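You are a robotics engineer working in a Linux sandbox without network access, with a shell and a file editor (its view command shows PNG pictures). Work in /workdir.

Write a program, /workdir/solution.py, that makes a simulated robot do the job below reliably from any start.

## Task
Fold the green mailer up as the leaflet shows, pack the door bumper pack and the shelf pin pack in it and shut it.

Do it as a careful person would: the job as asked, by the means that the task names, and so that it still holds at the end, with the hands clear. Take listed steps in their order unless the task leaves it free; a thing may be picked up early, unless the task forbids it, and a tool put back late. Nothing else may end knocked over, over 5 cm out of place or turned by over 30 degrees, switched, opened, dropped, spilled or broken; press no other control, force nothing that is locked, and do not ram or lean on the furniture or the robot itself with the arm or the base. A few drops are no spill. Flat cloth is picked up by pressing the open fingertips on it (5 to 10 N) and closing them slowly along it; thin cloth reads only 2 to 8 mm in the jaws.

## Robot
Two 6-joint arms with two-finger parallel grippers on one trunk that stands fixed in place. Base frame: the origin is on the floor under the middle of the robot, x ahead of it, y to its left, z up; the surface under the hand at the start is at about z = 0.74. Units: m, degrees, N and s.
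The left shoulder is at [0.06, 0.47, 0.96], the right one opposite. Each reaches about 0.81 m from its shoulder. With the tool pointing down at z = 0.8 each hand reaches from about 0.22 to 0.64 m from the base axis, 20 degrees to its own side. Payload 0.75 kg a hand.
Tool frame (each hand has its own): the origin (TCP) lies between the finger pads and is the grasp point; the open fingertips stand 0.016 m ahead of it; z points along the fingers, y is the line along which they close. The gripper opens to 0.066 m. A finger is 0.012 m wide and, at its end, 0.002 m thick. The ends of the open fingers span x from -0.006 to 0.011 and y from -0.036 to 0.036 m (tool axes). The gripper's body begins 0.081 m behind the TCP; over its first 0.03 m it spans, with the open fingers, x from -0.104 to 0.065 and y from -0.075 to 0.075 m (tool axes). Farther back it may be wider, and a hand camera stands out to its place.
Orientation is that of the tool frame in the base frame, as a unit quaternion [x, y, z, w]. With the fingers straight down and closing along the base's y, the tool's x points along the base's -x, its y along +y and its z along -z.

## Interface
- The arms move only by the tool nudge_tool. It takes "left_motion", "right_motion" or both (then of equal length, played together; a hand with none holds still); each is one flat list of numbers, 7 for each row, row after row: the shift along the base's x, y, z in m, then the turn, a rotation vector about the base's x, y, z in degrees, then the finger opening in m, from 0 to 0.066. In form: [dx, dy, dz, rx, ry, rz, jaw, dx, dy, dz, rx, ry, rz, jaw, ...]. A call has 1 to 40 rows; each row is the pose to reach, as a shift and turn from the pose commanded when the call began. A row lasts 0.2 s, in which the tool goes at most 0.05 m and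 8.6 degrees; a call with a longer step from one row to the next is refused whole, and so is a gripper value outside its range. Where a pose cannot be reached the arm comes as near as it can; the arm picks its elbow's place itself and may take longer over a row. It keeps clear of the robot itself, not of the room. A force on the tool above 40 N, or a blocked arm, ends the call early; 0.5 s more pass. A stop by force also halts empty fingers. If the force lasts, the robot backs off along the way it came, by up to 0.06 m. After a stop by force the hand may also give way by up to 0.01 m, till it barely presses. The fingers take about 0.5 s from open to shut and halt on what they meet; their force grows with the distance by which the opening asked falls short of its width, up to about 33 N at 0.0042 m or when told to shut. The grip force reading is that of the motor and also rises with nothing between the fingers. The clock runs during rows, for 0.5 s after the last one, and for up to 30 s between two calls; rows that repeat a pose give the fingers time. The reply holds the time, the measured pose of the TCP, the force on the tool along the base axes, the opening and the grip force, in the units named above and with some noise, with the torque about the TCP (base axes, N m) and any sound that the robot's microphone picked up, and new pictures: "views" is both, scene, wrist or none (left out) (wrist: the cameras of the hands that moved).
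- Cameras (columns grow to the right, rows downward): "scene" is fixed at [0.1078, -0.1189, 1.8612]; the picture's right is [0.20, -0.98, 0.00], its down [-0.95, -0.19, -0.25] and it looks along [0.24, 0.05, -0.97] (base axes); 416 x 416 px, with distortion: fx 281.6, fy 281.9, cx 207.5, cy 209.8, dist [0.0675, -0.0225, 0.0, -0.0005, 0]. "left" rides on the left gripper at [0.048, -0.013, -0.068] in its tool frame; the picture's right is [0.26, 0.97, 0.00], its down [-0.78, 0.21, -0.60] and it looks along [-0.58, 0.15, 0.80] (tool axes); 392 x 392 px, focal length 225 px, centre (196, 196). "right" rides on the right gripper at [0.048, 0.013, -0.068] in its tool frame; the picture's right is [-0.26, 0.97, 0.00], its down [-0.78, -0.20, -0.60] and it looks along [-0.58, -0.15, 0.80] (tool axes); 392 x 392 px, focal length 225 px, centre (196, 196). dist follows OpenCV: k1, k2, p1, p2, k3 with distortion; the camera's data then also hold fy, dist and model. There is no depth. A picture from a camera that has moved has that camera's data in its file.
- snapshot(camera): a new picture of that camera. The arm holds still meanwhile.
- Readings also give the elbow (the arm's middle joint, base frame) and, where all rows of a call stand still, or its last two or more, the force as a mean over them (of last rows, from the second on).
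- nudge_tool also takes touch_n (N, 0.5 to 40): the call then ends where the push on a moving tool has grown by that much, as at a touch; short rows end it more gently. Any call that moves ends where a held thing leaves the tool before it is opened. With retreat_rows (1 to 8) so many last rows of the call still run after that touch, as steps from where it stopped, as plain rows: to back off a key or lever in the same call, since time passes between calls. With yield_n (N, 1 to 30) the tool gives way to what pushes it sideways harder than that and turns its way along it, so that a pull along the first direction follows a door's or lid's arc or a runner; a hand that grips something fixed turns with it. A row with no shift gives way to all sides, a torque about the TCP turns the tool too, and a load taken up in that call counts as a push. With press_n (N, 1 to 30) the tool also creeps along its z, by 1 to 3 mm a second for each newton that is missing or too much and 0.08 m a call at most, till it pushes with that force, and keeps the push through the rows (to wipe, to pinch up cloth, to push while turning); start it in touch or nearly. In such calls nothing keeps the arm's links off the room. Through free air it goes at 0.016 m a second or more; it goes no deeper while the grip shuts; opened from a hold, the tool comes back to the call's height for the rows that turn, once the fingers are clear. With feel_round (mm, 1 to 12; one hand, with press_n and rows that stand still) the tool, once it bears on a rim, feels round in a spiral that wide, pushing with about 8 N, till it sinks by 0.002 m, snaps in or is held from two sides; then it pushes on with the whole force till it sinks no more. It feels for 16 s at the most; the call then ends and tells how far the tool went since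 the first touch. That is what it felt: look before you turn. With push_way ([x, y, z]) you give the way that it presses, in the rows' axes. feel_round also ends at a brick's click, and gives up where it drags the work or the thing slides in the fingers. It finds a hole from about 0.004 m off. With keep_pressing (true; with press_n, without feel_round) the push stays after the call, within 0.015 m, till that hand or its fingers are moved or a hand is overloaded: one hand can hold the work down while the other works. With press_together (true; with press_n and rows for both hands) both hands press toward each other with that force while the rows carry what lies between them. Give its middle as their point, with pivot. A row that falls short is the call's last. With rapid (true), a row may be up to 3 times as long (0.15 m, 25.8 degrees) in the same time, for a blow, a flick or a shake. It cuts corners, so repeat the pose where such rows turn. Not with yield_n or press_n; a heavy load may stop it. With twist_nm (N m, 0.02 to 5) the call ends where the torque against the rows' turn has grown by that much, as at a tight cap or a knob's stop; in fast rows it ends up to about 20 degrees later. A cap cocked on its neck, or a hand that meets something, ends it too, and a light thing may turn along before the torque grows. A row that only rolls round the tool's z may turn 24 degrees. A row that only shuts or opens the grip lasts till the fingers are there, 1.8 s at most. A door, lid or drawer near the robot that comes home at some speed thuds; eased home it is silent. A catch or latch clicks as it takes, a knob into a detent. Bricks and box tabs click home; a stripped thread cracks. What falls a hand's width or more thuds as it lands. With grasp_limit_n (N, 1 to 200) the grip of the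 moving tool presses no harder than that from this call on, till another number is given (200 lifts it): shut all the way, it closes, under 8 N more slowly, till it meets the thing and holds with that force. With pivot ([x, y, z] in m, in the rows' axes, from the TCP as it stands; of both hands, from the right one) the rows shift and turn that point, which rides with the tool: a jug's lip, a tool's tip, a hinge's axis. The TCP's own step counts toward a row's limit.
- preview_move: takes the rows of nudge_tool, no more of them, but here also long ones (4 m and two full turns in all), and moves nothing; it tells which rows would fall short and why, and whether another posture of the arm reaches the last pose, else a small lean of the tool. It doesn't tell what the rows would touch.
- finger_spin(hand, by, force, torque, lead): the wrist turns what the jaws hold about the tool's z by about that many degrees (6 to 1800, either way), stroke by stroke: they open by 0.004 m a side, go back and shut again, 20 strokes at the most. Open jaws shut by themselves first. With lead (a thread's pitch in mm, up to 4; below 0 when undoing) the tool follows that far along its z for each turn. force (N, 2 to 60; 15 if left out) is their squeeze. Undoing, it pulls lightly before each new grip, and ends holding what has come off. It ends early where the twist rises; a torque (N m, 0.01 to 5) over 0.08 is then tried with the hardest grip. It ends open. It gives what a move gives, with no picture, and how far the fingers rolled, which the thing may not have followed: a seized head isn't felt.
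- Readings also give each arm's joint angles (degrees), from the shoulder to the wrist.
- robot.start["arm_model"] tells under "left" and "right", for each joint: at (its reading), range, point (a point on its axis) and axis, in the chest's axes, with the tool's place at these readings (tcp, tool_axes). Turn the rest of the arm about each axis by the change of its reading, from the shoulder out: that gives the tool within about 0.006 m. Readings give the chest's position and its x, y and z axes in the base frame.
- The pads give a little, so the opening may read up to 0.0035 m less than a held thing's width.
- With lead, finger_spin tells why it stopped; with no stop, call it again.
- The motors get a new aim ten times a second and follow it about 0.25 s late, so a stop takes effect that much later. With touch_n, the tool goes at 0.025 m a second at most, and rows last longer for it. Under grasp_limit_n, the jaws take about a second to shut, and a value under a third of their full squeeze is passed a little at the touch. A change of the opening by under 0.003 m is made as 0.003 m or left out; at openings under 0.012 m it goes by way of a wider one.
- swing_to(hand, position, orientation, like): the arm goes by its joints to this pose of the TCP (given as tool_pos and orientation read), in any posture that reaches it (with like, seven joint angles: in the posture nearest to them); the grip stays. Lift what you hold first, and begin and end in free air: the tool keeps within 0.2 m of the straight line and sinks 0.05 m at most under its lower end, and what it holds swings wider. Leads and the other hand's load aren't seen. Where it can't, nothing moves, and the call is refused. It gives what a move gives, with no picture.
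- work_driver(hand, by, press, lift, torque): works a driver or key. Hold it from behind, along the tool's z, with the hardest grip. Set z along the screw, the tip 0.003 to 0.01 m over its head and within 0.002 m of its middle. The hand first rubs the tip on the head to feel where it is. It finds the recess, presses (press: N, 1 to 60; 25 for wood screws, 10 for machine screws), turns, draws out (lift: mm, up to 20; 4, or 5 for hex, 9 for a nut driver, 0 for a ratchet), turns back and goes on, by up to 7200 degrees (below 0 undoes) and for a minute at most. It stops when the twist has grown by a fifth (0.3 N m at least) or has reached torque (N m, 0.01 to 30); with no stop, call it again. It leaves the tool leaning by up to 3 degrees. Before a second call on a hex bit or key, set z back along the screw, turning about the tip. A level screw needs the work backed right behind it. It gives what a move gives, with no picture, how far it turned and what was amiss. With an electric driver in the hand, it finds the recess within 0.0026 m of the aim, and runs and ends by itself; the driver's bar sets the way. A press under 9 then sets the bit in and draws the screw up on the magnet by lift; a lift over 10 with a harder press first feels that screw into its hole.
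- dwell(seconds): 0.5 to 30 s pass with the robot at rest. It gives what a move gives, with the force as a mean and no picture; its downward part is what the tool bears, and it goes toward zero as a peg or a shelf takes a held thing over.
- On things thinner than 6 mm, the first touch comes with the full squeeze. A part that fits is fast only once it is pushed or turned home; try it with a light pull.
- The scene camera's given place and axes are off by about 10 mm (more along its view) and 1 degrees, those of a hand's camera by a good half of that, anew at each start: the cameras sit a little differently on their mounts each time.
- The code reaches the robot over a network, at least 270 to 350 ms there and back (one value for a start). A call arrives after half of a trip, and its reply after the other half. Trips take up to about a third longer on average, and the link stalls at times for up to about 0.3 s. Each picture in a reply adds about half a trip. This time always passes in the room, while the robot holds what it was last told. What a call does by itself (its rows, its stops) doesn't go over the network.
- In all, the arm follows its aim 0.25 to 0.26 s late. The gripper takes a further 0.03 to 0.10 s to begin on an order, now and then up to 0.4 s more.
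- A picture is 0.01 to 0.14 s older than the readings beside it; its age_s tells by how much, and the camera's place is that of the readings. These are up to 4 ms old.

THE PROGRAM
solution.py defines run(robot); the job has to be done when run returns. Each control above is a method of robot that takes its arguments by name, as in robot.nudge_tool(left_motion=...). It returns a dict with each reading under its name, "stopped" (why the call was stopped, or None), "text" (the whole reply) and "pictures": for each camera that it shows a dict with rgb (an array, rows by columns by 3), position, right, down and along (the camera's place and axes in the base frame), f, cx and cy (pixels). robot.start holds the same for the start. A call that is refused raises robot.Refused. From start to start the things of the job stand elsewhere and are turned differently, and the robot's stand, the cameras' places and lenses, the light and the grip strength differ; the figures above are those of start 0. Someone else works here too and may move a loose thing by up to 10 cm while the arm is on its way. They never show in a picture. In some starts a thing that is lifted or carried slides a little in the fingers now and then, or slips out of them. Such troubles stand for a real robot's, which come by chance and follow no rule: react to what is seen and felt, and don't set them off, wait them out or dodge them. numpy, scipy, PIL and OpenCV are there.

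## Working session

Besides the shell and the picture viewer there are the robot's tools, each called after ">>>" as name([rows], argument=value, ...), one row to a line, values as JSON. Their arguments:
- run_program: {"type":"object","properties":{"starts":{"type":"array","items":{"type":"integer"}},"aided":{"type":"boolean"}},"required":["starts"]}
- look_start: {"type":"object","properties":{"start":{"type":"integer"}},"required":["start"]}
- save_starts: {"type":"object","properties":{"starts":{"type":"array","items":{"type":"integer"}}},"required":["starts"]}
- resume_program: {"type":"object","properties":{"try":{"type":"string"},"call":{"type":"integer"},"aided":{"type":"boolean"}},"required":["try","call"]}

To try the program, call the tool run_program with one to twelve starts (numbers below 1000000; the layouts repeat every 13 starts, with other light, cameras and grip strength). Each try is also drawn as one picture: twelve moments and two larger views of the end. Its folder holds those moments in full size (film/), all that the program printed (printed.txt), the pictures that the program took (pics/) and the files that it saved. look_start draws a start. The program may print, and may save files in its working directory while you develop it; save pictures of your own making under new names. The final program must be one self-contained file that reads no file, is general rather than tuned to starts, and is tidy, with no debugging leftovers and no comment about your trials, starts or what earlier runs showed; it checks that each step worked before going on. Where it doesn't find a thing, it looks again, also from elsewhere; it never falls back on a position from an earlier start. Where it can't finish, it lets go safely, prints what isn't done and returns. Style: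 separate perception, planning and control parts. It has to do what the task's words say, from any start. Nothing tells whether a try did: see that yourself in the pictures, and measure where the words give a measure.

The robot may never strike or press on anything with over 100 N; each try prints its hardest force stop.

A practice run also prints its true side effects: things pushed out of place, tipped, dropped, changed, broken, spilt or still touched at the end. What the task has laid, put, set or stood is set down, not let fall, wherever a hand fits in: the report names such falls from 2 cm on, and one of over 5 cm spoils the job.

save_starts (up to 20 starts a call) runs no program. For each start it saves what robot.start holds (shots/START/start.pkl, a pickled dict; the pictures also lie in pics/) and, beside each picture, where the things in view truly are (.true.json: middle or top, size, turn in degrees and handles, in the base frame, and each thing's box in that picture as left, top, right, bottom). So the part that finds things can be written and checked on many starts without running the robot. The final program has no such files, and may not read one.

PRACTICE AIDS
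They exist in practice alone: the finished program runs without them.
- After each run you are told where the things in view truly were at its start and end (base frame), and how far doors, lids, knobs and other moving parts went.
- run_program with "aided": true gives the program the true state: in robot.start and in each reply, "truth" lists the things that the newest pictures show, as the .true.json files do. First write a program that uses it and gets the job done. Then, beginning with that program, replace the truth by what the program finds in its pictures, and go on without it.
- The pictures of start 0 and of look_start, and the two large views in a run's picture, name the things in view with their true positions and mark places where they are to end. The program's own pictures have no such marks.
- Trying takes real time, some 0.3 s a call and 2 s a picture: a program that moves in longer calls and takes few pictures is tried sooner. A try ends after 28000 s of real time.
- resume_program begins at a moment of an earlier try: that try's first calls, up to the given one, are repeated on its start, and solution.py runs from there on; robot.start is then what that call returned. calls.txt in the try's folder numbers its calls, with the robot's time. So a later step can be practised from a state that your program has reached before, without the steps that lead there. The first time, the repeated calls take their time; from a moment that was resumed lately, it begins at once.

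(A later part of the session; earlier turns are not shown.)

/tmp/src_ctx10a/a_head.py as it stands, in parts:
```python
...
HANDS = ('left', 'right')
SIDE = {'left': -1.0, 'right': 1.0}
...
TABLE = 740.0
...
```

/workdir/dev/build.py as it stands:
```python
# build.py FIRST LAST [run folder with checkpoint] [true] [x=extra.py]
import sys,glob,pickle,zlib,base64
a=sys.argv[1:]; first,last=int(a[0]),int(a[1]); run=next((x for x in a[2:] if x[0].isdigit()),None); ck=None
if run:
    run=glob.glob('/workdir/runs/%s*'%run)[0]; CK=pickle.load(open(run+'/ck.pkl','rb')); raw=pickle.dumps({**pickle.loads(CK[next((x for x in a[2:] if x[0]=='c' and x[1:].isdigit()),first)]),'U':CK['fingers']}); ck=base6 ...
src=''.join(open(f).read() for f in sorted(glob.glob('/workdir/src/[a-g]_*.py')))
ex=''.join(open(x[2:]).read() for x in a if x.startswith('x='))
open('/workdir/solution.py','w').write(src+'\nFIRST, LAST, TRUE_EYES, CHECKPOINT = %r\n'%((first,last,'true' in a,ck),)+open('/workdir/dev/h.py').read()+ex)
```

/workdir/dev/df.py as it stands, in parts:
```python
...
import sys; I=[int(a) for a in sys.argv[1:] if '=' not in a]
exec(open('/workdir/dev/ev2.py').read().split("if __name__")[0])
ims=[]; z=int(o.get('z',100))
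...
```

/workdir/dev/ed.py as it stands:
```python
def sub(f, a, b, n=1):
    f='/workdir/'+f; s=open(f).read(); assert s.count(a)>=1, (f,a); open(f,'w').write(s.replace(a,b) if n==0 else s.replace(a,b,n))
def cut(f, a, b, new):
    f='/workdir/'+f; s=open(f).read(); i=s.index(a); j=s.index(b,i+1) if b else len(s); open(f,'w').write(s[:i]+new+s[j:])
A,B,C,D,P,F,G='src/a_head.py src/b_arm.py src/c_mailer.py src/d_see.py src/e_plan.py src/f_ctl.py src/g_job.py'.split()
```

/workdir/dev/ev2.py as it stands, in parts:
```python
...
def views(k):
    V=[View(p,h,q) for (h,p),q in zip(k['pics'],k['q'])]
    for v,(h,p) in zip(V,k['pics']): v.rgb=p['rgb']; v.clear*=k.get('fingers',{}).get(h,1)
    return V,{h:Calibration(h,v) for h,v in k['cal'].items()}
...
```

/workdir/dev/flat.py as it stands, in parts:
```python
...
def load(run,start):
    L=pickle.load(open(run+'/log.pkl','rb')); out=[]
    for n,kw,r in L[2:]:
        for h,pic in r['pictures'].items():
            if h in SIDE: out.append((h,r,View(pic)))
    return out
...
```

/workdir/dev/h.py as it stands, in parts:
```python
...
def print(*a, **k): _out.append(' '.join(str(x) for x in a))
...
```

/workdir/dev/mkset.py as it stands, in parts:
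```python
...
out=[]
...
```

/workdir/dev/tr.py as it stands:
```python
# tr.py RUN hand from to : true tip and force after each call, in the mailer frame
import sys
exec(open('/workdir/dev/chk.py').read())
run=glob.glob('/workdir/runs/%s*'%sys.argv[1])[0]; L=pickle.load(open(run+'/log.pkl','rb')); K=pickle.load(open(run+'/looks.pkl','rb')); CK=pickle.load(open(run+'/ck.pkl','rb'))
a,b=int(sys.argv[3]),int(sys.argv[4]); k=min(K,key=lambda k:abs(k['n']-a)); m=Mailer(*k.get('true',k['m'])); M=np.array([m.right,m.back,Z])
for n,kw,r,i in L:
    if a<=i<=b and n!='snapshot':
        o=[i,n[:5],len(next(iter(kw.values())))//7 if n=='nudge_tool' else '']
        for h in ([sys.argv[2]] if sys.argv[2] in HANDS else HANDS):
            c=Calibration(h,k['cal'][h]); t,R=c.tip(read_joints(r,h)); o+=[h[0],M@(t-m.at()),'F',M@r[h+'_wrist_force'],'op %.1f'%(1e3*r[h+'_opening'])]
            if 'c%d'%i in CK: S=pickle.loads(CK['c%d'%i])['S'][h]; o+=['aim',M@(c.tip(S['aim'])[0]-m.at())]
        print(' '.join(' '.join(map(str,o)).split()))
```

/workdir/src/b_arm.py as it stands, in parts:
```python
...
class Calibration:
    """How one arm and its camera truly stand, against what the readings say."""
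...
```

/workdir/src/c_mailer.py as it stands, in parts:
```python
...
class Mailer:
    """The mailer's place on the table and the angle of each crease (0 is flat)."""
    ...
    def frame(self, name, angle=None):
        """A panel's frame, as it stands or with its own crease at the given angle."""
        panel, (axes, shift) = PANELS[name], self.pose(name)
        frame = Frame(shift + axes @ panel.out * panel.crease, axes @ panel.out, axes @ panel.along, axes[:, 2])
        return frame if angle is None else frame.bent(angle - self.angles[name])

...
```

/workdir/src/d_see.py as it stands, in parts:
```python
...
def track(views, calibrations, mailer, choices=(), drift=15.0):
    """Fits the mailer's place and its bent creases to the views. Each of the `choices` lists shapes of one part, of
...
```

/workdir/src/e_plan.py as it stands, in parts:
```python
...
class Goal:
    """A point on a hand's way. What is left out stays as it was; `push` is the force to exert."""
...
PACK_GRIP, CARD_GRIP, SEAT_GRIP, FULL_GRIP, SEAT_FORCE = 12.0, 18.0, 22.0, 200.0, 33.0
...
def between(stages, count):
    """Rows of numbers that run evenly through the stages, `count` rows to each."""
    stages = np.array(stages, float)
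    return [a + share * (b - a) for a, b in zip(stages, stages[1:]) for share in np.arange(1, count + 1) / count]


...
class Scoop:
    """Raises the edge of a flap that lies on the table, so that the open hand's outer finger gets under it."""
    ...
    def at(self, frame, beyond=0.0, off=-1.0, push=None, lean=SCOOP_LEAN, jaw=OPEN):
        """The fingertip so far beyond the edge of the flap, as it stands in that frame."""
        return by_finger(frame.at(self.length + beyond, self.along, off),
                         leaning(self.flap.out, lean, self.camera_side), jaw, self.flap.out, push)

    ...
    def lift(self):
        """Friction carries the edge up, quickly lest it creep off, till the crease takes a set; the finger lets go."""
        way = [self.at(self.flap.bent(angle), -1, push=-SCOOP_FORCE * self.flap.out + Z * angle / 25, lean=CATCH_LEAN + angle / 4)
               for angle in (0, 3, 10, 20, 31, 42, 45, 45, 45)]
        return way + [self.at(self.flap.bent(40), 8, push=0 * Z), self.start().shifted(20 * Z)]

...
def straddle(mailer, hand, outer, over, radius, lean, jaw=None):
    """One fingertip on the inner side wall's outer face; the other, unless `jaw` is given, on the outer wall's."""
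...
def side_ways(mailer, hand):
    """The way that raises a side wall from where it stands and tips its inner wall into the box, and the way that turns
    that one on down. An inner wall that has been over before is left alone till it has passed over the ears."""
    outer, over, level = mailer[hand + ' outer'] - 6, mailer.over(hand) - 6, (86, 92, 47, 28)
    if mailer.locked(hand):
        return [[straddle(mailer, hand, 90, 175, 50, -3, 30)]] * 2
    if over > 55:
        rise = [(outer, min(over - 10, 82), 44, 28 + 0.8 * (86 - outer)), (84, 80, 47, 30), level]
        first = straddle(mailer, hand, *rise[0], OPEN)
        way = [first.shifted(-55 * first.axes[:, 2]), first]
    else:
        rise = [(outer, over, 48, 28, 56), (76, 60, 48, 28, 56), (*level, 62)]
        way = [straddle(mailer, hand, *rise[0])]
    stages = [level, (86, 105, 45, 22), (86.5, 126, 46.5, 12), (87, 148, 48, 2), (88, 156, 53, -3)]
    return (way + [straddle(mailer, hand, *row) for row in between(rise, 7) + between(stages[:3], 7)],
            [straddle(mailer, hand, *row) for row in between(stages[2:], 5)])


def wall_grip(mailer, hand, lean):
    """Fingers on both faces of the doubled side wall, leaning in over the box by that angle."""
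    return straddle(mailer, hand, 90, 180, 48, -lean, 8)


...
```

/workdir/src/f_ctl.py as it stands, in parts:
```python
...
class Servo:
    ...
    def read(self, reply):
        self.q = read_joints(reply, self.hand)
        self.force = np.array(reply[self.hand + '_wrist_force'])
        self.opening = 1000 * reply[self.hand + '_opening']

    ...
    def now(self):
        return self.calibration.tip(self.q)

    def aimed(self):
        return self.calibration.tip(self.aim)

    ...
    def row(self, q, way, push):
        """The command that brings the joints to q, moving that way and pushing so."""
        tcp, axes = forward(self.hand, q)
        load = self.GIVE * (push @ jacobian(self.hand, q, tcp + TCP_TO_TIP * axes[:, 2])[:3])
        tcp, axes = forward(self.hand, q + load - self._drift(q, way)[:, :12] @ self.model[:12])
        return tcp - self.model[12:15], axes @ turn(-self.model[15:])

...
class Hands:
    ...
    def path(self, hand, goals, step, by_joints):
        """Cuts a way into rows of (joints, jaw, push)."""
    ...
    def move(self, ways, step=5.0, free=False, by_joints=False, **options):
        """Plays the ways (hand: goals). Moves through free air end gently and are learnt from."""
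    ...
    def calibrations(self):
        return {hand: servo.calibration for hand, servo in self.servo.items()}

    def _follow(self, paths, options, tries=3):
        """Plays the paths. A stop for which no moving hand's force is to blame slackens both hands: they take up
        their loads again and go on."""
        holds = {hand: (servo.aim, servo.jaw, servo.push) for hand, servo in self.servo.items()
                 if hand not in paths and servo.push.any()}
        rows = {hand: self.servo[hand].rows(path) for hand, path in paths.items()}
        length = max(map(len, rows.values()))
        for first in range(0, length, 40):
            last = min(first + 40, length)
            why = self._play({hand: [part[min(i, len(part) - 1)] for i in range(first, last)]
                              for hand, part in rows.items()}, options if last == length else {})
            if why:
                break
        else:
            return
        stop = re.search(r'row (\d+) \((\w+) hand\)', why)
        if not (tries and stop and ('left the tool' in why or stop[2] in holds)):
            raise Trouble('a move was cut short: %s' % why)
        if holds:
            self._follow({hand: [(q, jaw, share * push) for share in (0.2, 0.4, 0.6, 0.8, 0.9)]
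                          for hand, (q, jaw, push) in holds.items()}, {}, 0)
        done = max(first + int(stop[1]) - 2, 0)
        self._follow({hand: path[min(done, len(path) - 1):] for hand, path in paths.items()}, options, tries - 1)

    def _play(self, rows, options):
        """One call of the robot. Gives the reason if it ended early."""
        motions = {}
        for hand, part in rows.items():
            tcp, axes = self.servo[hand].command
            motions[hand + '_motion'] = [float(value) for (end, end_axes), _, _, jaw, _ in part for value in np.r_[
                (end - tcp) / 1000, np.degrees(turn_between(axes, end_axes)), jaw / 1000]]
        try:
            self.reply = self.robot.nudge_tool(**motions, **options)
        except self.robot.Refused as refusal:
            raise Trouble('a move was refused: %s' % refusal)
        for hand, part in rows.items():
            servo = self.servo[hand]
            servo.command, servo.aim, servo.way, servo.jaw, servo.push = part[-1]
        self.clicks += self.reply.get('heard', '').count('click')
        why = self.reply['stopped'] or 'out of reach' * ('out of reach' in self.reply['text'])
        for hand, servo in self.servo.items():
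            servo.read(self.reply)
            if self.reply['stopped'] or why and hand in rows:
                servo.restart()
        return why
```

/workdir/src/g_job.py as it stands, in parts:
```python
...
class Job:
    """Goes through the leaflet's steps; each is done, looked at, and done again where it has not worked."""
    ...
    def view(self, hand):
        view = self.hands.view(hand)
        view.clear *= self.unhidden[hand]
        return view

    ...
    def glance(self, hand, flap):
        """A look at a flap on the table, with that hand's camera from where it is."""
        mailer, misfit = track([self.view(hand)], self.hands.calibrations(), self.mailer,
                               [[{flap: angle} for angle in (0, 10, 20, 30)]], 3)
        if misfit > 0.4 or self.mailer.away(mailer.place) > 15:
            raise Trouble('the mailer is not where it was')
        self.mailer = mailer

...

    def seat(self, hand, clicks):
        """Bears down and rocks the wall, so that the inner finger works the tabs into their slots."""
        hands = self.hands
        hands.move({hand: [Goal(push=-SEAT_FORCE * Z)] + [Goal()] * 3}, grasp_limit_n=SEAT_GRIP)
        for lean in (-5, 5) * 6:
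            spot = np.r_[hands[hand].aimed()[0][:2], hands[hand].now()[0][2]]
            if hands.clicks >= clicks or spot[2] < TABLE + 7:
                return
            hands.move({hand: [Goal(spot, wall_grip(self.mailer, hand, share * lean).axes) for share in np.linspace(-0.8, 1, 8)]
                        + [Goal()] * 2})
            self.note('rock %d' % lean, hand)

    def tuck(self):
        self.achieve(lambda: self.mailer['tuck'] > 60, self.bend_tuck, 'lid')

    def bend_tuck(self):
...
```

```bash
cd /workdir; for s in 52 57 59; do python3 dev/o.py 061_start$s 11 11 n=22 w=135 g="PACK|Back|sound"; done; python3 dev/tr.py 061_start57 left 428 438 | cut -c1-150;  python3 dev/tr.py 061_start59 left 411 416 | cut -c1-150; python3 dev/tr.py 061_start52 left 471 482 | cut -c1-150
```

```text
# 061_start52
458 PACK shelf true [341 451 749] -180.0 0 seen [339, 446], -2)
470 PACK shelf true [341 451 749] -180.0 0 seen [342, 451], 0)
Backing off, as the shelf pin pack is not between the fingers
492 PACK shelf true [353 437 749] 174.0 0 seen [344, 434], 150)
494 PACK shelf true [353 437 749] 174.0 0 seen [353, 437], 174)
511 PACK shelf true [354 28 752] 5.0 0 seen [352, 26], 4)
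513 PACK door true [ 364 -373 749] -180.0 0 seen [ 360, -356], 10)
515 PACK door true [ 364 -373 749] -180.0 0 seen [ 362, -375], 0)
531 PACK door true [361 -39 752] 5.0 0 seen [359, -42], 5)
# 061_start57
413 PACK shelf true [341 452 749] 0.0 0 seen [341, 446], 0)
425 PACK shelf true [341 452 749] 0.0 0 seen [341, 452], -1)
sound 433  thud stops so far: 1, the hard
Backing off, as the shelf pin pack is not between the fingers
450 PACK shelf true [322 139 749] -175.0 0 seen [322, 138], 5)
452 PACK shelf true [322 139 749] -175.0 0 seen None
455 PACK shelf true [322 139 749] -175.0 0 seen [323, 138], 4)
472 PACK shelf true [357 31 752] 4.0 0 seen [358, 30], 3)
474 PACK door true [ 363 -374 749] 1.0 0 seen [ 367, -360], 2)
476 PACK door true [ 363 -374 749] 1.0 0 seen [ 363, -375], 1)
492 PACK door true [360 -52 752] -178.0 0 seen [360, -53], 2)
# 061_start59
398 PACK shelf true [341 448 749] 0.0 0 seen [342, 443], -1)
410 PACK shelf true [341 448 749] 0.0 0 seen [339, 450], 0)
Backing off, as a move was cut short: stopped in row 5 (left hand): the force on the tool passed its limit at 43 N (the readings are fr
428 PACK shelf true [379 409 749] -6.0 0 seen [378, 404], -4)
430 PACK shelf true [379 409 749] -6.0 0 seen [376, 412], 175)
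432 PACK shelf true [379 409 749] -6.0 0 seen [376, 412], -6)
449 PACK shelf true [352 23 752] -176.0 0 seen [353, 25], 4)
451 PACK door true [ 360 -377 749] -180.0 0 seen [ 359, -370], 11)
453 PACK door true [ 360 -377 749] -180.0 0 seen [ 361, -376], 0)
469 PACK door true [358 -43 752] 5.0 0 seen [359, -42], 5)
428 nudge 5 l [-461. 26.2 23.6] F [-0.2 0.3 2.1] op 65.6 aim [-461. 26.2 23.6]
429 nudge 6 l [-461.3 26.6 4.4] F [-0.2 -2.1 1.8] op 65.6 aim [-461.3 26.6 4.4]
430 nudge 6 l [-461.4 28.1 4.1] F [ 0.1 -2.8 1.9] op 44.2 aim [-461.3 26.6 4.4]
431 nudge 3 l [-461.4 29.4 21.7] F [-0.3 -1.3 -3.1] op 44.0 aim [-461.2 27.6 21. ]
432 nudge 30 l [-198.2 -13.8 27.3] F [-1. -0.5 0.7] op 44.0 aim [-198.2 -13.8 27.3]
433 nudge 15 l [-108.7 -22.7 92.5] F [-0. -0.2 0.2] op 2.0 aim [-108.7 -22.7 92.5]
434 nudge 9 l [-34.3 4.4 85.5] F [-5.5 -2.6 0.7] op 1.0 aim [-34.3 4.4 85.5]
435 nudge 7 l [-35. 6.5 17.3] F [ 1. -0.4 1.6] op 1.0 aim [-35. 6.5 17.3]
436 nudge 3 l [-35.4 6.2 16.8] F [ 0.3 -0.1 0.8] op 1.0 aim [-35. 6.5 17.3]
437 nudge 3 l [-37.5 6.3 14.2] F [-2.5 -1.7 0.4] op 65.6 aim [-35. 6.5 17.3]
438 nudge 9 l [-35.8 -6.8 83.5] F [ 0.9 -0.4 -2.4] op 65.6 aim [-35.8 -6.8 83.5]
411 nudge 8 l [-458.5 17.4 75.1] F [-0.2 -2.4 -0.1] op 65.9 aim [-458.5 17.4 75.1]
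412 nudge 4 l [-457.7 17.6 41.3] F [0.3 0.4 1.5] op 65.9 aim [-457.7 17.6 41.3]
413 nudge 5 l [-457.9 17.6 22.7] F [0.2 1.7 1.4] op 65.9 aim [-457.9 17.6 22.7]
414 nudge 5 l [-458. 19.3 18.4] F [-0.9 -0.8 5.4] op 65.9 aim [-458. 19.3 18.4]
415 nudge 3 l [-458. 18.6 19.1] F [-0.2 0.6 -2.2] op 65.9 aim [-458. 19.3 18.4]
416 nudge 3 l [-458.2 18.6 19.2] F [ 0.2 0.6 -1.8] op 65.9 aim [-458. 19.3 18.4]
471 nudge 8 l [-458.3 30.8 74.6] F [-0.1 -2.7 0. ] op 65.7 aim [-458.3 30.8 74.6]
472 nudge 4 l [-457.1 32.6 41.2] F [-0.3 0.3 1.8] op 65.7 aim [-457.1 32.6 41.2]
473 nudge 5 l [-457. 32.4 23.3] F [-0.3 0. 2.3] op 65.7 aim [-457. 32.4 23.3]
474 nudge 6 l [-457. 31.4 5.4] F [1. 1.2 1.8] op 65.7 aim [-457. 31.4 5.4]
475 nudge 6 l [-457.4 29.3 3.6] F [-0. 1.9 1.8] op 44.1 aim [-457. 31.4 5.4]
476 nudge 2 l [-457.6 33.6 22.7] F [-0.3 0.3 -3.7] op 32.7 aim [-457.6 33.6 22.7]
477 nudge 2 l [-457.8 34.8 21.9] F [ 0.9 -0.6 -2.4] op 10.3 aim [-457.4 32.8 21. ]
478 nudge 30 l [-199.7 -13.9 28. ] F [-1.9 -1.6 1.9] op 0.0 aim [-199.7 -13.9 28. ]
479 nudge 3 l [-198.8 -14.2 28.1] F [-2.6 -0.9 1.6] op 0.0 aim [-199.7 -13.9 28. ]
480 nudge 3 l [-198.4 -14.1 28.2] F [-1.3 -2.3 1.4] op 0.0 aim [-199.7 -13.9 28. ]
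481 nudge 9 l [-198.8 -27.2 97.9] F [ 0.9 -1. -2.4] op 0.0 aim [-198.8 -27.2 97.9]
482 nudge 5 l [-199.3 -26.9 109.6] F [ 0.9 -0.4 -2.7] op 0.0 aim [-199.3 -26.9 109.6]
```

```bash
cd /workdir; python3 dev/tr.py 061_start57 both 72 84 | cut -c1-210; cat > /tmp/k4.py <<'EOF'
import re,glob,sys
# glances per scoop
for f in sum((sorted(glob.glob('/workdir/runs/%s*/out.txt'%a)) for a in sys.argv[1:]),[]):
    s='';st=0;k=0
    for l in open(f):
        m=re.match(r'== step (\d+)',l)
        if m: st=int(m[1])
        if re.match(r'\d+ S1',l): k+=1
        elif k and (re.match(r'\d+ S2',l) or 'Backing' in l): s+=' %d:%d%s'%(st,k-1,'!'*('Backing' in l)); k=0
    print(f[14:25],s)
EOF
python3 /tmp/k4.py 061 060 054; python3 dev/o.py 061_start62 6 6 n=14 w=170
```

```text
72 nudge 28 l [-19.7 27.6 105.2] F [-1.7 -2.6 1.3] op 0.0 aim [-19.7 27.6 105.2] r [149. -26.3 276.1] F [-0.5 1.1 -2.3] op 66.0 aim [148.9 -27. 272.3]
73 nudge 6 l [-20.1 27.8 28.9] F [-1.3 -2.3 0.9] op 0.0 aim [-20.1 27.8 28.9] r [148.9 -26.6 276.7] F [-0.5 1.5 -1.2] op 66.0 aim [148.9 -27. 272.3]
74 nudge 5 l [-20.8 28.4 8.1] F [-1.6 -2.7 3.4] op 0.0 aim [-20.8 28.4 8.1] r [148.9 -26.5 277.3] F [-0.5 1.4 -1.1] op 66.0 aim [148.9 -27. 272.3]
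75 nudge 9 l [-20.1 29.3 4.8] F [-1.3 -0.4 27.6] op 0.0 aim [-20.7 28.1 3. ] r [149. -26.4 277.9] F [-0.4 1.1 0.1] op 66.0 aim [148.9 -27. 272.3]
76 nudge 27 l [-20.2 29.4 4.7] F [-2. -1.6 28.2] op 0.0 aim [-20.7 28.1 3. ] r [ 32.1 -100.3 95.1] F [ 1. -0.1 0.4] op 66.0 aim [ 32.1 -100.3 95.1]
77 nudge 5 l [-20.2 29.4 4.7] F [-2.5 0.1 28.1] op 0.0 aim [-20.7 28.1 3. ] r [ 29.5 -97.9 45.3] F [0.2 0.1 1.3] op 66.0 aim [ 29.5 -97.9 45.3]
78 nudge 5 l [-20.1 29.4 4.8] F [-2.8 -1.5 27.9] op 0.0 r [ 29.5 -97.7 27.2] F [-0.7 0.6 1. ] op 66.0
80 nudge 5 l [-20.1 29.4 4.8] F [-3. -1.7 28.6] op 0.0 aim [-20.7 28.1 3. ] r [ 26.7 -96.3 14.2] F [ 2.3 -2.8 1.2] op 66.0 aim [ 26.7 -96.3 14.2]
81 nudge 7 l [-20.1 29.4 4.8] F [-0.8 -0.7 27.5] op 0.0 aim [-20.7 28.1 3. ] r [ 27.5 -98.2 7.3] F [-1.7 1.1 3. ] op 65.8 aim [ 27.7 -97.9 6.2]
82 nudge 10 l [-20.1 29.5 4.7] F [ 0.1 5.1 27.4] op 0.0 aim [-20.7 28.1 3. ] r [ 28. -93.9 7.4] F [ 3.6 -11.2 0.3] op 66.0 aim [ 27.7 -92.9 6.2]
83 nudge 15 l [-20.1 28.2 5.6] F [-0.3 0.2 0.7] op 0.0 aim [-20.1 28.2 5.6] r [ 24.9 -87.8 46.5] F [ 0.7 -2.5 0.2] op 66.0 aim [ 24.9 -87.8 46.5]
84 nudge 5 l [-19.9 29. 4.8] F [-0.5 3.4 23. ] op 0.0 aim [-20.7 28.1 3. ] r [ 25.4 -87.9 46. ] F [ 3.5 -1.4 1. ] op 66.0 aim [ 24.9 -87.8 46.5]
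061_start51  3:2 4:1 6:5! 6:0 6:1
061_start52  3:4 4:1 6:2 6:5! 6:0
061_start53  3:1 4:1 6:1 6:1
061_start54  3:2 4:1 6:1 6:1
061_start55  3:2 4:1 6:1 6:1
061_start56  3:2 4:1 6:1 6:5! 6:0
061_start57  3:0! 3:1 4:1 6:1 6:1
061_start58  3:1 4:1 6:1 6:1
061_start59  3:1 4:1 6:1 6:2
061_start60  3:2 4:1 6:1 6:1
061_start61  3:2 4:1 6:1 6:3
061_start62  3:1 4:1 6:5! 6:0 6:1
060_start39  3:1 4:1 6:5 6:1
060_start40  3:1 4:1 6:1 6:1
060_start41  3:1 4:1 6:1 6:1
060_start42  3:1 4:1 6:5! 6:0 6:1
060_start43  3:2 4:1 6:1 6:4
060_start44  3:1 4:1 6:1 6:1
060_start45  3:1 4:1 6:1 6:2
060_start51  3:2 4:1 6:1 6:1
054_start21  3:1 4:1 6:1 6:1
054_start22  3:2 4:1 6:5! 6:0 6:2
054_start23  3:2 4:1 6:1 6:1
054_start24  3:1 4:1 6:3 6:1
054_start27  3:1 4:1 6:1 6:1
054_start33  3:1 4:1 6:1 6:1
# 061_start62
== 6 c210
219 S1 @362 81 -91.2 front=83 back=73 lid=-34 lfe=89 lbe=88 lw=11 rfe=92 rbe=91 | mf0.01 e2.5 0.5 -0.3 lw+4
225 S1 @363 82 -91.6 | mf0.01 e3.3 1.3 -0.7 lw+4
231 S1 @364 82 -91.9 | mf0.01 e3.9 1.9 -1.0 lw+4
237 S1 @364 82 -92.0 | mf0.01 e4.4 1.8 -1.2 lw+4
243 S1 @365 82 -92.2 | mf0.01 e5.1 2.0 -1.4 lo-4 lw+4
249 S1 @365 83 -92.1 | mf0.01 e5.5 2.1 -1.2 lo-4 lw+4
Backing off, as the left inner does not come off the table
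269 S2 @361 80 -91.0 lo=5 | mf0.04 e0.9 0.1 -0.1 lw+4
278 S1 @361 81 -91.3 | mf0.01 e1.8 0.5 -0.4 lw+4
287 S2 @361 81 -91.0 lo=49 li=2 | mf0.04 e0.9 0.1 -0.2 lw+4
295 S1 @358 80 -90.4 | mf0.01 e-1.5 -0.8 0.5 lw+4
301 S1 @358 80 -90.3 ri=10 | mf0.01 e-1.2 -0.8 0.6 lw+4
309 S2 @361 80 -91.0 ro=48 rt=4 ri=2 | mf0.04 e1.0 -0.0 -0.1 lw+5
```

```bash
cd /workdir; python3 - <<'EOF'
import pickle
L=pickle.load(open('runs/061_start57/log.pkl','rb'))
print([e[2].get('stopped') for e in L if e[3]==83])
import glob,collections,re
C=collections.Counter()
for d in sorted(glob.glob('runs/061_*')):
    L=pickle.load(open(d+'/log.pkl','rb')); st={int(l.split('call')[1].split()[0]):int(l.split()[2]) for l in open(d+'/out.txt') if l.startswith('== step')}
    for e in L:
        if e[2].get('stopped'): C[max(v for k,v in st.items() if k<=e[3]), re.sub(r'row \d+ ','',e[2]['stopped'])[:70]]+=1
for k in sorted(C): print(k,C[k])
EOF
cat dev/mkset.py | head -20; cat dev/ev2.py | head -30
```

```text
['stopped in row 8 (left hand): the force on the tool passed its limit at 40 N (the readings are from after the stop); the commanded pose is now the measured one']
(3, 'stopped in (left hand): the force on the tool passed its limit at 40 N') 2
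(7, 'stopped in (right hand): the force on the tool passed its limit at 40 ') 1
(7, 'stopped in (right hand): the held thing left the tool; the commanded p') 1
(11, 'stopped in (left hand): the force on the tool passed its limit at 43 N') 1
(11, 'stopped in (left hand): the held thing left the tool; the commanded po') 2
(12, 'stopped in (left hand): the held thing left the tool; the commanded po') 11
# collects looks with fresh truth from runs into /tmp/set.pkl
import sys
exec(open('/workdir/dev/chk.py').read())
TN = lambda n: n + ' wall' if n.split()[-1] in ('front', 'back', 'outer', 'inner') else n.replace('tuck', 'tuck flap').replace('top', 'wall top').replace('wing', 'lid wing')
out=[]
for pat in sys.argv[2:]:
  for run in sorted(glob.glob('/workdir/runs/%s*'%pat)):
    L=pickle.load(open(run+'/log.pkl','rb')); F=pickle.load(open(run+'/ck.pkl','rb'))['fingers']
    for k in pickle.load(open(run+'/looks.pkl','rb')):
        S=[(h,p,r) for n,kw,r,i in L if i<=k['n'] and n=='snapshot' for h,p in r['pictures'].items() if h in HANDS][-k['nv']:]
        if 'true' not in k or len(S)<k['nv']: continue
        names={t['name'].replace('green mailer ','') for h,p,r in S for t in r.get('truth') or []}
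        k.update(fingers=F,run=run.split('/')[-1],pics=[(h,p) for h,p,r in S],fresh=[n for n in CREASES if TN(n) in names])
        if k['nv']==1 or max(abs(a) for a in k['true'][3].values())>5 or not out or out[-1]['run']!=k['run']: out.append(k)
pickle.dump(out,open(sys.argv[1],'wb')); print(len(out))
# ev2.py [set] [filter expr] [v]: tracker errors on the set
import sys,os
os.environ['OMP_NUM_THREADS']=os.environ['OPENBLAS_NUM_THREADS']='1'
exec(open('/workdir/dev/chk.py').read()); cv2.setNumThreads(1)
from multiprocessing import Pool
AB = lambda n: ''.join(w[0] for w in n.split()) if ' ' in n else n
o=dict(a.split('=',1) for a in sys.argv[1:] if '=' in a); K=pickle.load(open(o.get('set','/workdir/dev/set.pkl'),'rb'))
if 'x' in o: exec(open(o['x']).read())
def views(k):
    V=[View(p,h,q) for (h,p),q in zip(k['pics'],k['q'])]
    for v,(h,p) in zip(V,k['pics']): v.rgb=p['rgb']; v.clear*=k.get('fingers',{}).get(h,1)
    return V,{h:Calibration(h,v) for h,v in k['cal'].items()}
def one(i):
    k=K[i]; V,cals=views(k); rng=np.random.default_rng(i); g=Mailer(*k['m']); t=Mailer(*k['true']); t0=time.time()
    g=g.folded({n:g[n]+rng.normal()*1.5 for n in CREASES if abs(g[n])>1.5 and not g.fixed(n)}).folded({n:0 for n in CREASES if abs(g[n])<=1.5})
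    a=k['a'][0] if k['a'] else (); a=[c if isinstance(c,list) else [dict(zip(c,x)) for x in product(*c.values())] for c in a]
    if 'shift' in o: g=search(V,cals,g.placed(*(g.place+rng.uniform(-1,1,3)*(70,70,25))))
    m,f=track(V,cals,g,a,15 if k['nv']==2 else 3); d={n:0 for n in CREASES if m[n] and not m.fixed(n)}; d['f']=f
    return i,(m.x,m.y,m.yaw,m.angles),d,time.time()-t0
if __name__=='__main__':
    I=[int(x) for x in o['i'].split(',')] if 'i' in o else [i for i,k in enumerate(K) if eval(o.get('f','1'))]
    R=Pool(2).map(one,I,1); E={}; ims=[]
    for i,m,d,dt in R:
        k=K[i]; m=Mailer(*m); t=Mailer(*k['true']); p=(m.x-t.x,m.y-t.y,m.yaw-t.yaw); e={n:m[n]-t[n] for n in k['fresh'] if n in d or abs(t[n])>2 and not t.fixed(n)}
        for h in HANDS:
            if h+' top' in e or h+' inner' in e: e[h+' over']=sum(m[h+x]-t[h+x] for x in (' top',' inner')); e.pop(h+' top',0); e.pop(h+' inner',0)
        for n,v in [*e.items(),*zip(('x','y','yaw'),p),('f%',100*d['f'])]: E.setdefault(n.split(' ',1)[-1],[]).append(v)
        bad=' '.join('%s%+.0f(%.0f)'%(AB(n) if 'over' not in n else n[0]+'ov',v,t.angles.get(n,0)) for n,v in e.items() if abs(v)>float(o.get('lim',1))*(3 if n in('front','back','lid') else 5))
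        if (bad or max(map(abs,p))>3*float(o.get('lim',1)) or 'i' in o) and 'q' not in o: print(i,k['run'][:3],k['run'][9:],k['n'],'v%d'%k['nv'],'%.1f %.1f %.1f'%p,'f%.2f'%d['f'],bad)
        if 'i' in o: V,cals=views(k); ims+=[overlay(v,v.camera(cals[v.hand]),t if 'true' in o else m) for v in V]
```

```bash
cd /workdir; cat > /tmp/rp.py <<'EOF'
import pickle,numpy as np,sys
src=''.join(open(f).read() for f in sorted(__import__('glob').glob('/workdir/src/[a-g]_*.py'))); exec(src)
np.set_printoptions(precision=1,suppress=True)
d='/workdir/runs/061_start57'; L=pickle.load(open(d+'/log.pkl','rb')); c=pickle.loads(pickle.load(open(d+'/ck.pkl','rb'))['c82'])
class R:
    class Refused(Exception): pass
    start=L[0][2]; n=82
    def nudge_tool(s,**kw):
        s.n+=1
        for k,v in kw.items():
            if 'motion' in k: print(s.n,k,len(v)//7,np.array(v[:7])*[1e3,1e3,1e3,1,1,1,1e3], np.array(v[-7:])*[1e3,1e3,1e3,1,1,1,1e3])
        if s.n>84: sys.exit()
        return [e[2] for e in L if e[3]==s.n][0]
j=Job(R())
for h in HANDS: j.hands[h].__dict__.update(c['S'][h]); j.hands[h].calibration=Calibration(h,c['S'][h]['calibration'])
m=Mailer(*c['m']); j.hands.move({'right':Scoop(m,'front',30,m.right).lift()},14)
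EOF
python3 /tmp/rp.py
```

```text
83 right_motion 15 [ 0.2 -0.   2.8  0.2 -0.1 -0.4 66. ] [-33.5   9.1  11.9  -0.7   1.7   2.   66. ]
84 left_motion 5 [ -9.7   2.  -15.4   1.5   1.   -0.8   0. ] [-25.    3.1 -32.    3.    2.7  -2.4   0. ]
85 right_motion 9 [ 42.2 -10.9  28.4   2.4  -5.   -3.3  66. ] [ -5.9  -4.1 -22.9  -1.9   8.3  -0.6  66. ]
```

```bash
cd /workdir; cat > /tmp/e3.py <<'EOF'
exec(open('/workdir/dev/ed.py').read())
cut(F, "        if holds:\n            self._follow(", "    def _play(", '''        if holds:
            self._follow({hand: self._ramp(hand, row, (0.2, 0.4, 0.6, 0.8, 0.9)) for hand, row in holds.items()}, {}, 0)
        rests = {hand: path[min(max(first + int(stop[1]) - 2, 0), len(path) - 1):] for hand, path in paths.items()}
        self._follow({hand: self._ramp(hand, rest[0], (0.35, 0.7)) + rest for hand, rest in rests.items()}, options, tries - 1)

    def _ramp(self, hand, row, shares):
        """Rows that lead a slack hand toward that row."""
        start, (q, jaw, push) = self.servo[hand].aim, row
        return [(start + min(2 * share, 1) * (q - start), jaw, share * push) for share in shares]

''')
sub(P, "    stages = [level, (86, 105, 45, 22), (86.5, 126, 46.5, 12), (87, 148, 48, 2), (88, 156, 53, -3)]\n    return (way + [straddle(mailer, hand, *row) for row in between(rise, 7) + between(stages[:3], 7)],\n            [straddle(mailer, hand, *row) for row in between(stages[2:], 5)])",
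"    stages = [level, (86, 105, 45, 22), (86.5, 126, 46.5, 12), (87, 148, 48, 2), (88, 156, 53, -3)]\n    return (way + [straddle(mailer, hand, *row) for row in between(rise, 7)],\n            [straddle(mailer, hand, *row) for row in between(stages, 5)])")
cut(G, "    def seat(self, hand, clicks):", "    def tuck(", '''    def seat(self, hand, clicks):
        """Bears down and rocks the wall: leaning in, the inner finger drags the tabs into their slots; leaning out, with
        a looser grip, the outer one slips after it."""
        hands = self.hands
        hands.move({hand: [Goal(push=-SEAT_FORCE * Z)] + [Goal()] * 3})
        for lean, grip in ((-5, SEAT_GRIP), (5, FULL_GRIP)) * 7:
            aim, height = hands[hand].aimed()[0], hands[hand].now()[0][2]
            if hands.clicks >= clicks or height < TABLE + 5.5:
                return
            spot = np.r_[aim[:2], max(height, aim[2] - 1.2)]
            hands.move({hand: [Goal(spot, wall_grip(self.mailer, hand, share * lean).axes) for share in np.linspace(-0.8, 1, 8)]
                        + [Goal()] * 4}, grasp_limit_n=grip)
            self.note('rock %d' % lean, hand)

''')
EOF
python3 /tmp/e3.py; python3 dev/mkset.py /tmp/set61.pkl 061 060; cat > /tmp/gl.py <<'EOF'
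import sys; sys.argv=['x','set=/tmp/set61.pkl']
exec(open('/workdir/dev/ev2.py').read().split("if __name__")[0])
def two(i):
    k=K[i]; V,cals=views(k); g=Mailer(*k['m']); t=Mailer(*k['true']); name=list(k['a'][0][0][0])[0]; h=name.split()[0]
    gap=lambda m: m.frame(name).at(60.9,8)[2]-TABLE-1.5; edge=lambda m: (m.frame(name).at(60.9,8)-t.at())@t.right*SIDE[h]
    a,_=track(V,cals,g,k['a'][0],3)
    b,_=track(V,cals,g,[[{h+' outer':x} for x in (0,4,8,12)],[{name:x} for x in (0,10,20,30)]],3)
    return k['run'][2:],k['n'],gap(t),gap(a),gap(b),edge(a)-edge(t),edge(b)-edge(t)
if __name__=='__main__':
    I=[i for i,k in enumerate(K) if k['nv']==1 and 'inner' in list(k['a'][0][0][0])[0]]
    R=Pool(2).map(two,I,1); A=np.array([r[2:] for r in R])
    for lo,hi in ((-9,1),(1,6),(6,12),(12,99)):
        S=A[(A[:,0]>=lo)&(A[:,0]<hi)]; print(lo,hi,len(S),'old gap err',np.percentile(S[:,1]-S[:,0],[0,50,100]).round(1),'new',np.percentile(S[:,2]-S[:,0],[0,50,100]).round(1),'edge old',np.percentile(S[:,3],[0,50,100]).round(1),'new',np.percentile(S[:,4],[0,50,100]).round(1))
EOF
python3 /tmp/gl.py
```

```text
625
-9 1 37 old gap err [-0.7 -0.3  0.9] new [-3.2 -0.1  2.2] edge old [-0.4  0.7  1.8] new [-0.5  0.7  1.6]
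1 6 11 old gap err [-6.  -1.7  2.6] new [-4.  -0.5  1.6] edge old [-0.4  1.   1.9] new [-0.5  1.   1.3]
6 12 41 old gap err [-12.   -3.2   2.1] new [-4.4 -0.8  6. ] edge old [-0.3  1.2  3.3] new [-1.2  0.6  2.2]
12 99 28 old gap err [-14.5  -0.4   1.4] new [-5.9  0.2  8.1] edge old [-0.2  1.   3.9] new [-2.8  0.5  2.2]
```

```bash
cd /workdir; cat > /tmp/e4.py <<'EOF'
exec(open('/workdir/dev/ed.py').read())
cut(G, "        mailer, misfit = track([self.view(hand)], self.hands.calibrations(), self.mailer,", "        if misfit > 0.4", '''        choices = [[{hand + ' outer': angle} for angle in (0, 4, 8, 12)]] * flap.endswith('inner')
        choices += [[{flap: angle} for angle in (0, 10, 20, 30)]]
        mailer, misfit = track([self.view(hand)], self.hands.calibrations(), self.mailer, choices, 3)
''')
EOF
python3 /tmp/e4.py; cat > dev/e30.py <<'EOF'

def _exp(s):
    s.seat('right', s.hands.clicks + 2)
    s.hands.move({'right': [Goal(axes=wall_grip(s.mailer, 'right', 0).axes, push=0 * Z)] + [Goal(jaw=jaw) for jaw in (14, 20, 30, 30, 30, 30)]}, grasp_limit_n=FULL_GRIP); s.note('open', 'right')
Job.steps = lambda s: [('x', lambda: _exp(s))] * 20
EOF
python3 dev/build.py 7 7 061_start53 c294 x=dev/e30.py
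```

```text
resume 061_start53 call 294
```

>>> resume_program(try="061_start53", call=294, aided=true)

```text
start 53: the program ran to its end; ended at 947 s after 7 calls; force stops 0; side effects: spares left back ear is still touched; picture: runs/062_start53/film.png
truly, at the start (base frame, m): green mailer middle [0.271, 0.039, 0.741], turned -101.0 degrees; door bumper pack middle [0.37, -0.211, 0.749], turned 131.0 degrees; green mailer inside top [0.275, 0.039, 0.743], turned -101.0 degrees; shelf pin pack middle [0.575, 0.235, 0.749], turned -8.0 degrees; green mailer right lid wing middle [0.436, -0.11, 0.741], turned to 0.0 degrees (shut 90.0, open 0.0); green mailer right back ear middle [0.339, -0.105, 0.741], turned to 0.0 degrees (shut 90.0, open 0.0); green mailer left back ear middle [0.388, 0.148, 0.741], turned to 0.0 degrees (shut 90.0, open 0.0); green mailer left wall top middle [0.303, 0.206, 0.741], turned to 0.0 degrees (shut 90.0, open 0.0); green mailer left outer wall middle [0.296, 0.172, 0.741], turned to 0.0 degrees (shut 90.0, open 0.0); green mailer left inner wall middle [0.309, 0.24, 0.741], turned to 0.0 degrees (shut 90.0, open 0.0); green mailer left lid wing middle [0.48, 0.117, 0.741], turned to 0.0 degrees (shut 90.0, open 0.0); green mailer right wall top middle [0.239, -0.128, 0.741], turned to 0.0 degrees (shut 90.0, open 0.0); green mailer right outer wall middle [0.245, -0.093, 0.741], turned to 0.0 degrees (shut 90.0, open 0.0); green mailer right inner wall middle [0.232, -0.161, 0.741], turned to 0.0 degrees (shut 90.0, open 0.0); green mailer lid middle [0.457, 0.003, 0.741], turned to -0.0 degrees (shut 90.0, open 0.0); green mailer back wall middle [0.365, 0.021, 0.741], turned to -0.0 degrees (shut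 90.0, open 0.0)
truly, at the end (base frame, m): green mailer middle [0.372, 0.076, 0.741], turned -92.0 degrees; door bumper pack middle [0.359, -0.378, 0.749], turned 180.0 degrees; green mailer inside top [0.376, 0.075, 0.743], turned -92.0 degrees; shelf pin pack middle [0.343, 0.445, 0.749], turned 180.0 degrees; green mailer right inner wall middle [0.368, -0.021, 0.775], turned to 101.3 degrees (shut 90.0, open 0.0); green mailer right outer wall middle [0.367, -0.028, 0.773], turned to 89.7 degrees (shut 90.0, open 0.0); green mailer right wall top middle [0.368, -0.024, 0.805], turned to 77.9 degrees (shut 90.0, open 0.0); green mailer left back ear middle [0.413, 0.177, 0.773], turned to 83.3 degrees (shut 90.0, open 0.0); green mailer left outer wall middle [0.377, 0.202, 0.763], turned to 43.0 degrees (shut 90.0, open 0.0); green mailer left wall top middle [0.378, 0.227, 0.787], turned to 1.6 degrees (shut 90.0, open 0.0); green mailer left inner wall middle [0.378, 0.245, 0.816], turned to 15.5 degrees (shut 90.0, open 0.0); green mailer left front ear middle [0.341, 0.178, 0.771], turned to 88.7 degrees (shut 90.0, open 0.0); green mailer left lid wing middle [0.479, 0.187, 0.857], turned to 8.5 degrees (shut 90.0, open 0.0); green mailer back wall middle [0.437, 0.073, 0.773], turned to 87.0 degrees (shut 90.0, open 0.0); green mailer front wall middle [0.308, 0.078, 0.773], turned to 91.1 degrees (shut 90.0, open 0.0); green mailer lid middle [0.477, 0.071, 0.854], turned to -34.5 degrees (shut 90.0, open 0.0)
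truly, parts that move: green mailer right lid wing turns from 90 (shut) to 0 (open) degrees: 0 at the start, 0 to 0.1 on the way, 0.1 at the end; green mailer right back ear turns from 90 (shut) to 0 (open) degrees: 0 at the start, -38.7 to 151.8 on the way, 89.6 at the end; green mailer left back ear turns from 90 (shut) to 0 (open) degrees: 0 at the start, -38.7 to 150.8 on the way, 83.3 at the end; green mailer left wall top turns from 90 (shut) to 0 (open) degrees: 0 at the start, -0.1 to 7.7 on the way, 1.6 at the end; green mailer left outer wall turns from 90 (shut) to 0 (open) degrees: 0 at the start, 0 to 90.8 on the way, 43 at the end; green mailer left inner wall turns from 90 (shut) to 0 (open) degrees: 0 at the start, 0 to 25 on the way, 15.5 at the end; green mailer left lid wing turns from 90 (shut) to 0 (open) degrees: 0 at the start, -1.5 to 44.9 on the way, 8.5 at the end; green mailer right wall top turns from 90 (shut) to 0 (open) degrees: 0 at the start, -0.2 to 79.8 on the way, 77.9 at the end
```

```bash
cd /workdir; ls runs | tail -1; cat runs/062*/out.txt | sed 's/@.* rt=/rt=/' | cut -c1-150
```

```text
062_start53
== step 7 x call 294 t 931
297 rock -5 rt=75.8 ri=104.5  | miss [-0.1 -0.9 -6. ] F [-6.6  4.5 23.1] op 9.0
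   sound 298 02, 0.0001, 1.0]] heard: click, click
299 rock 5 rt=79.8 ri=100.5  | miss [ 0.8 -1.3 -7.4] F [-2.8  1.  23.1] op 8.7
301 open rt=77.9 ri=101.3  | miss [ 1.  -0.5 -0.2] F [-0.4  0.1 -1.4] op 30.3
== end call 301 t 946
```

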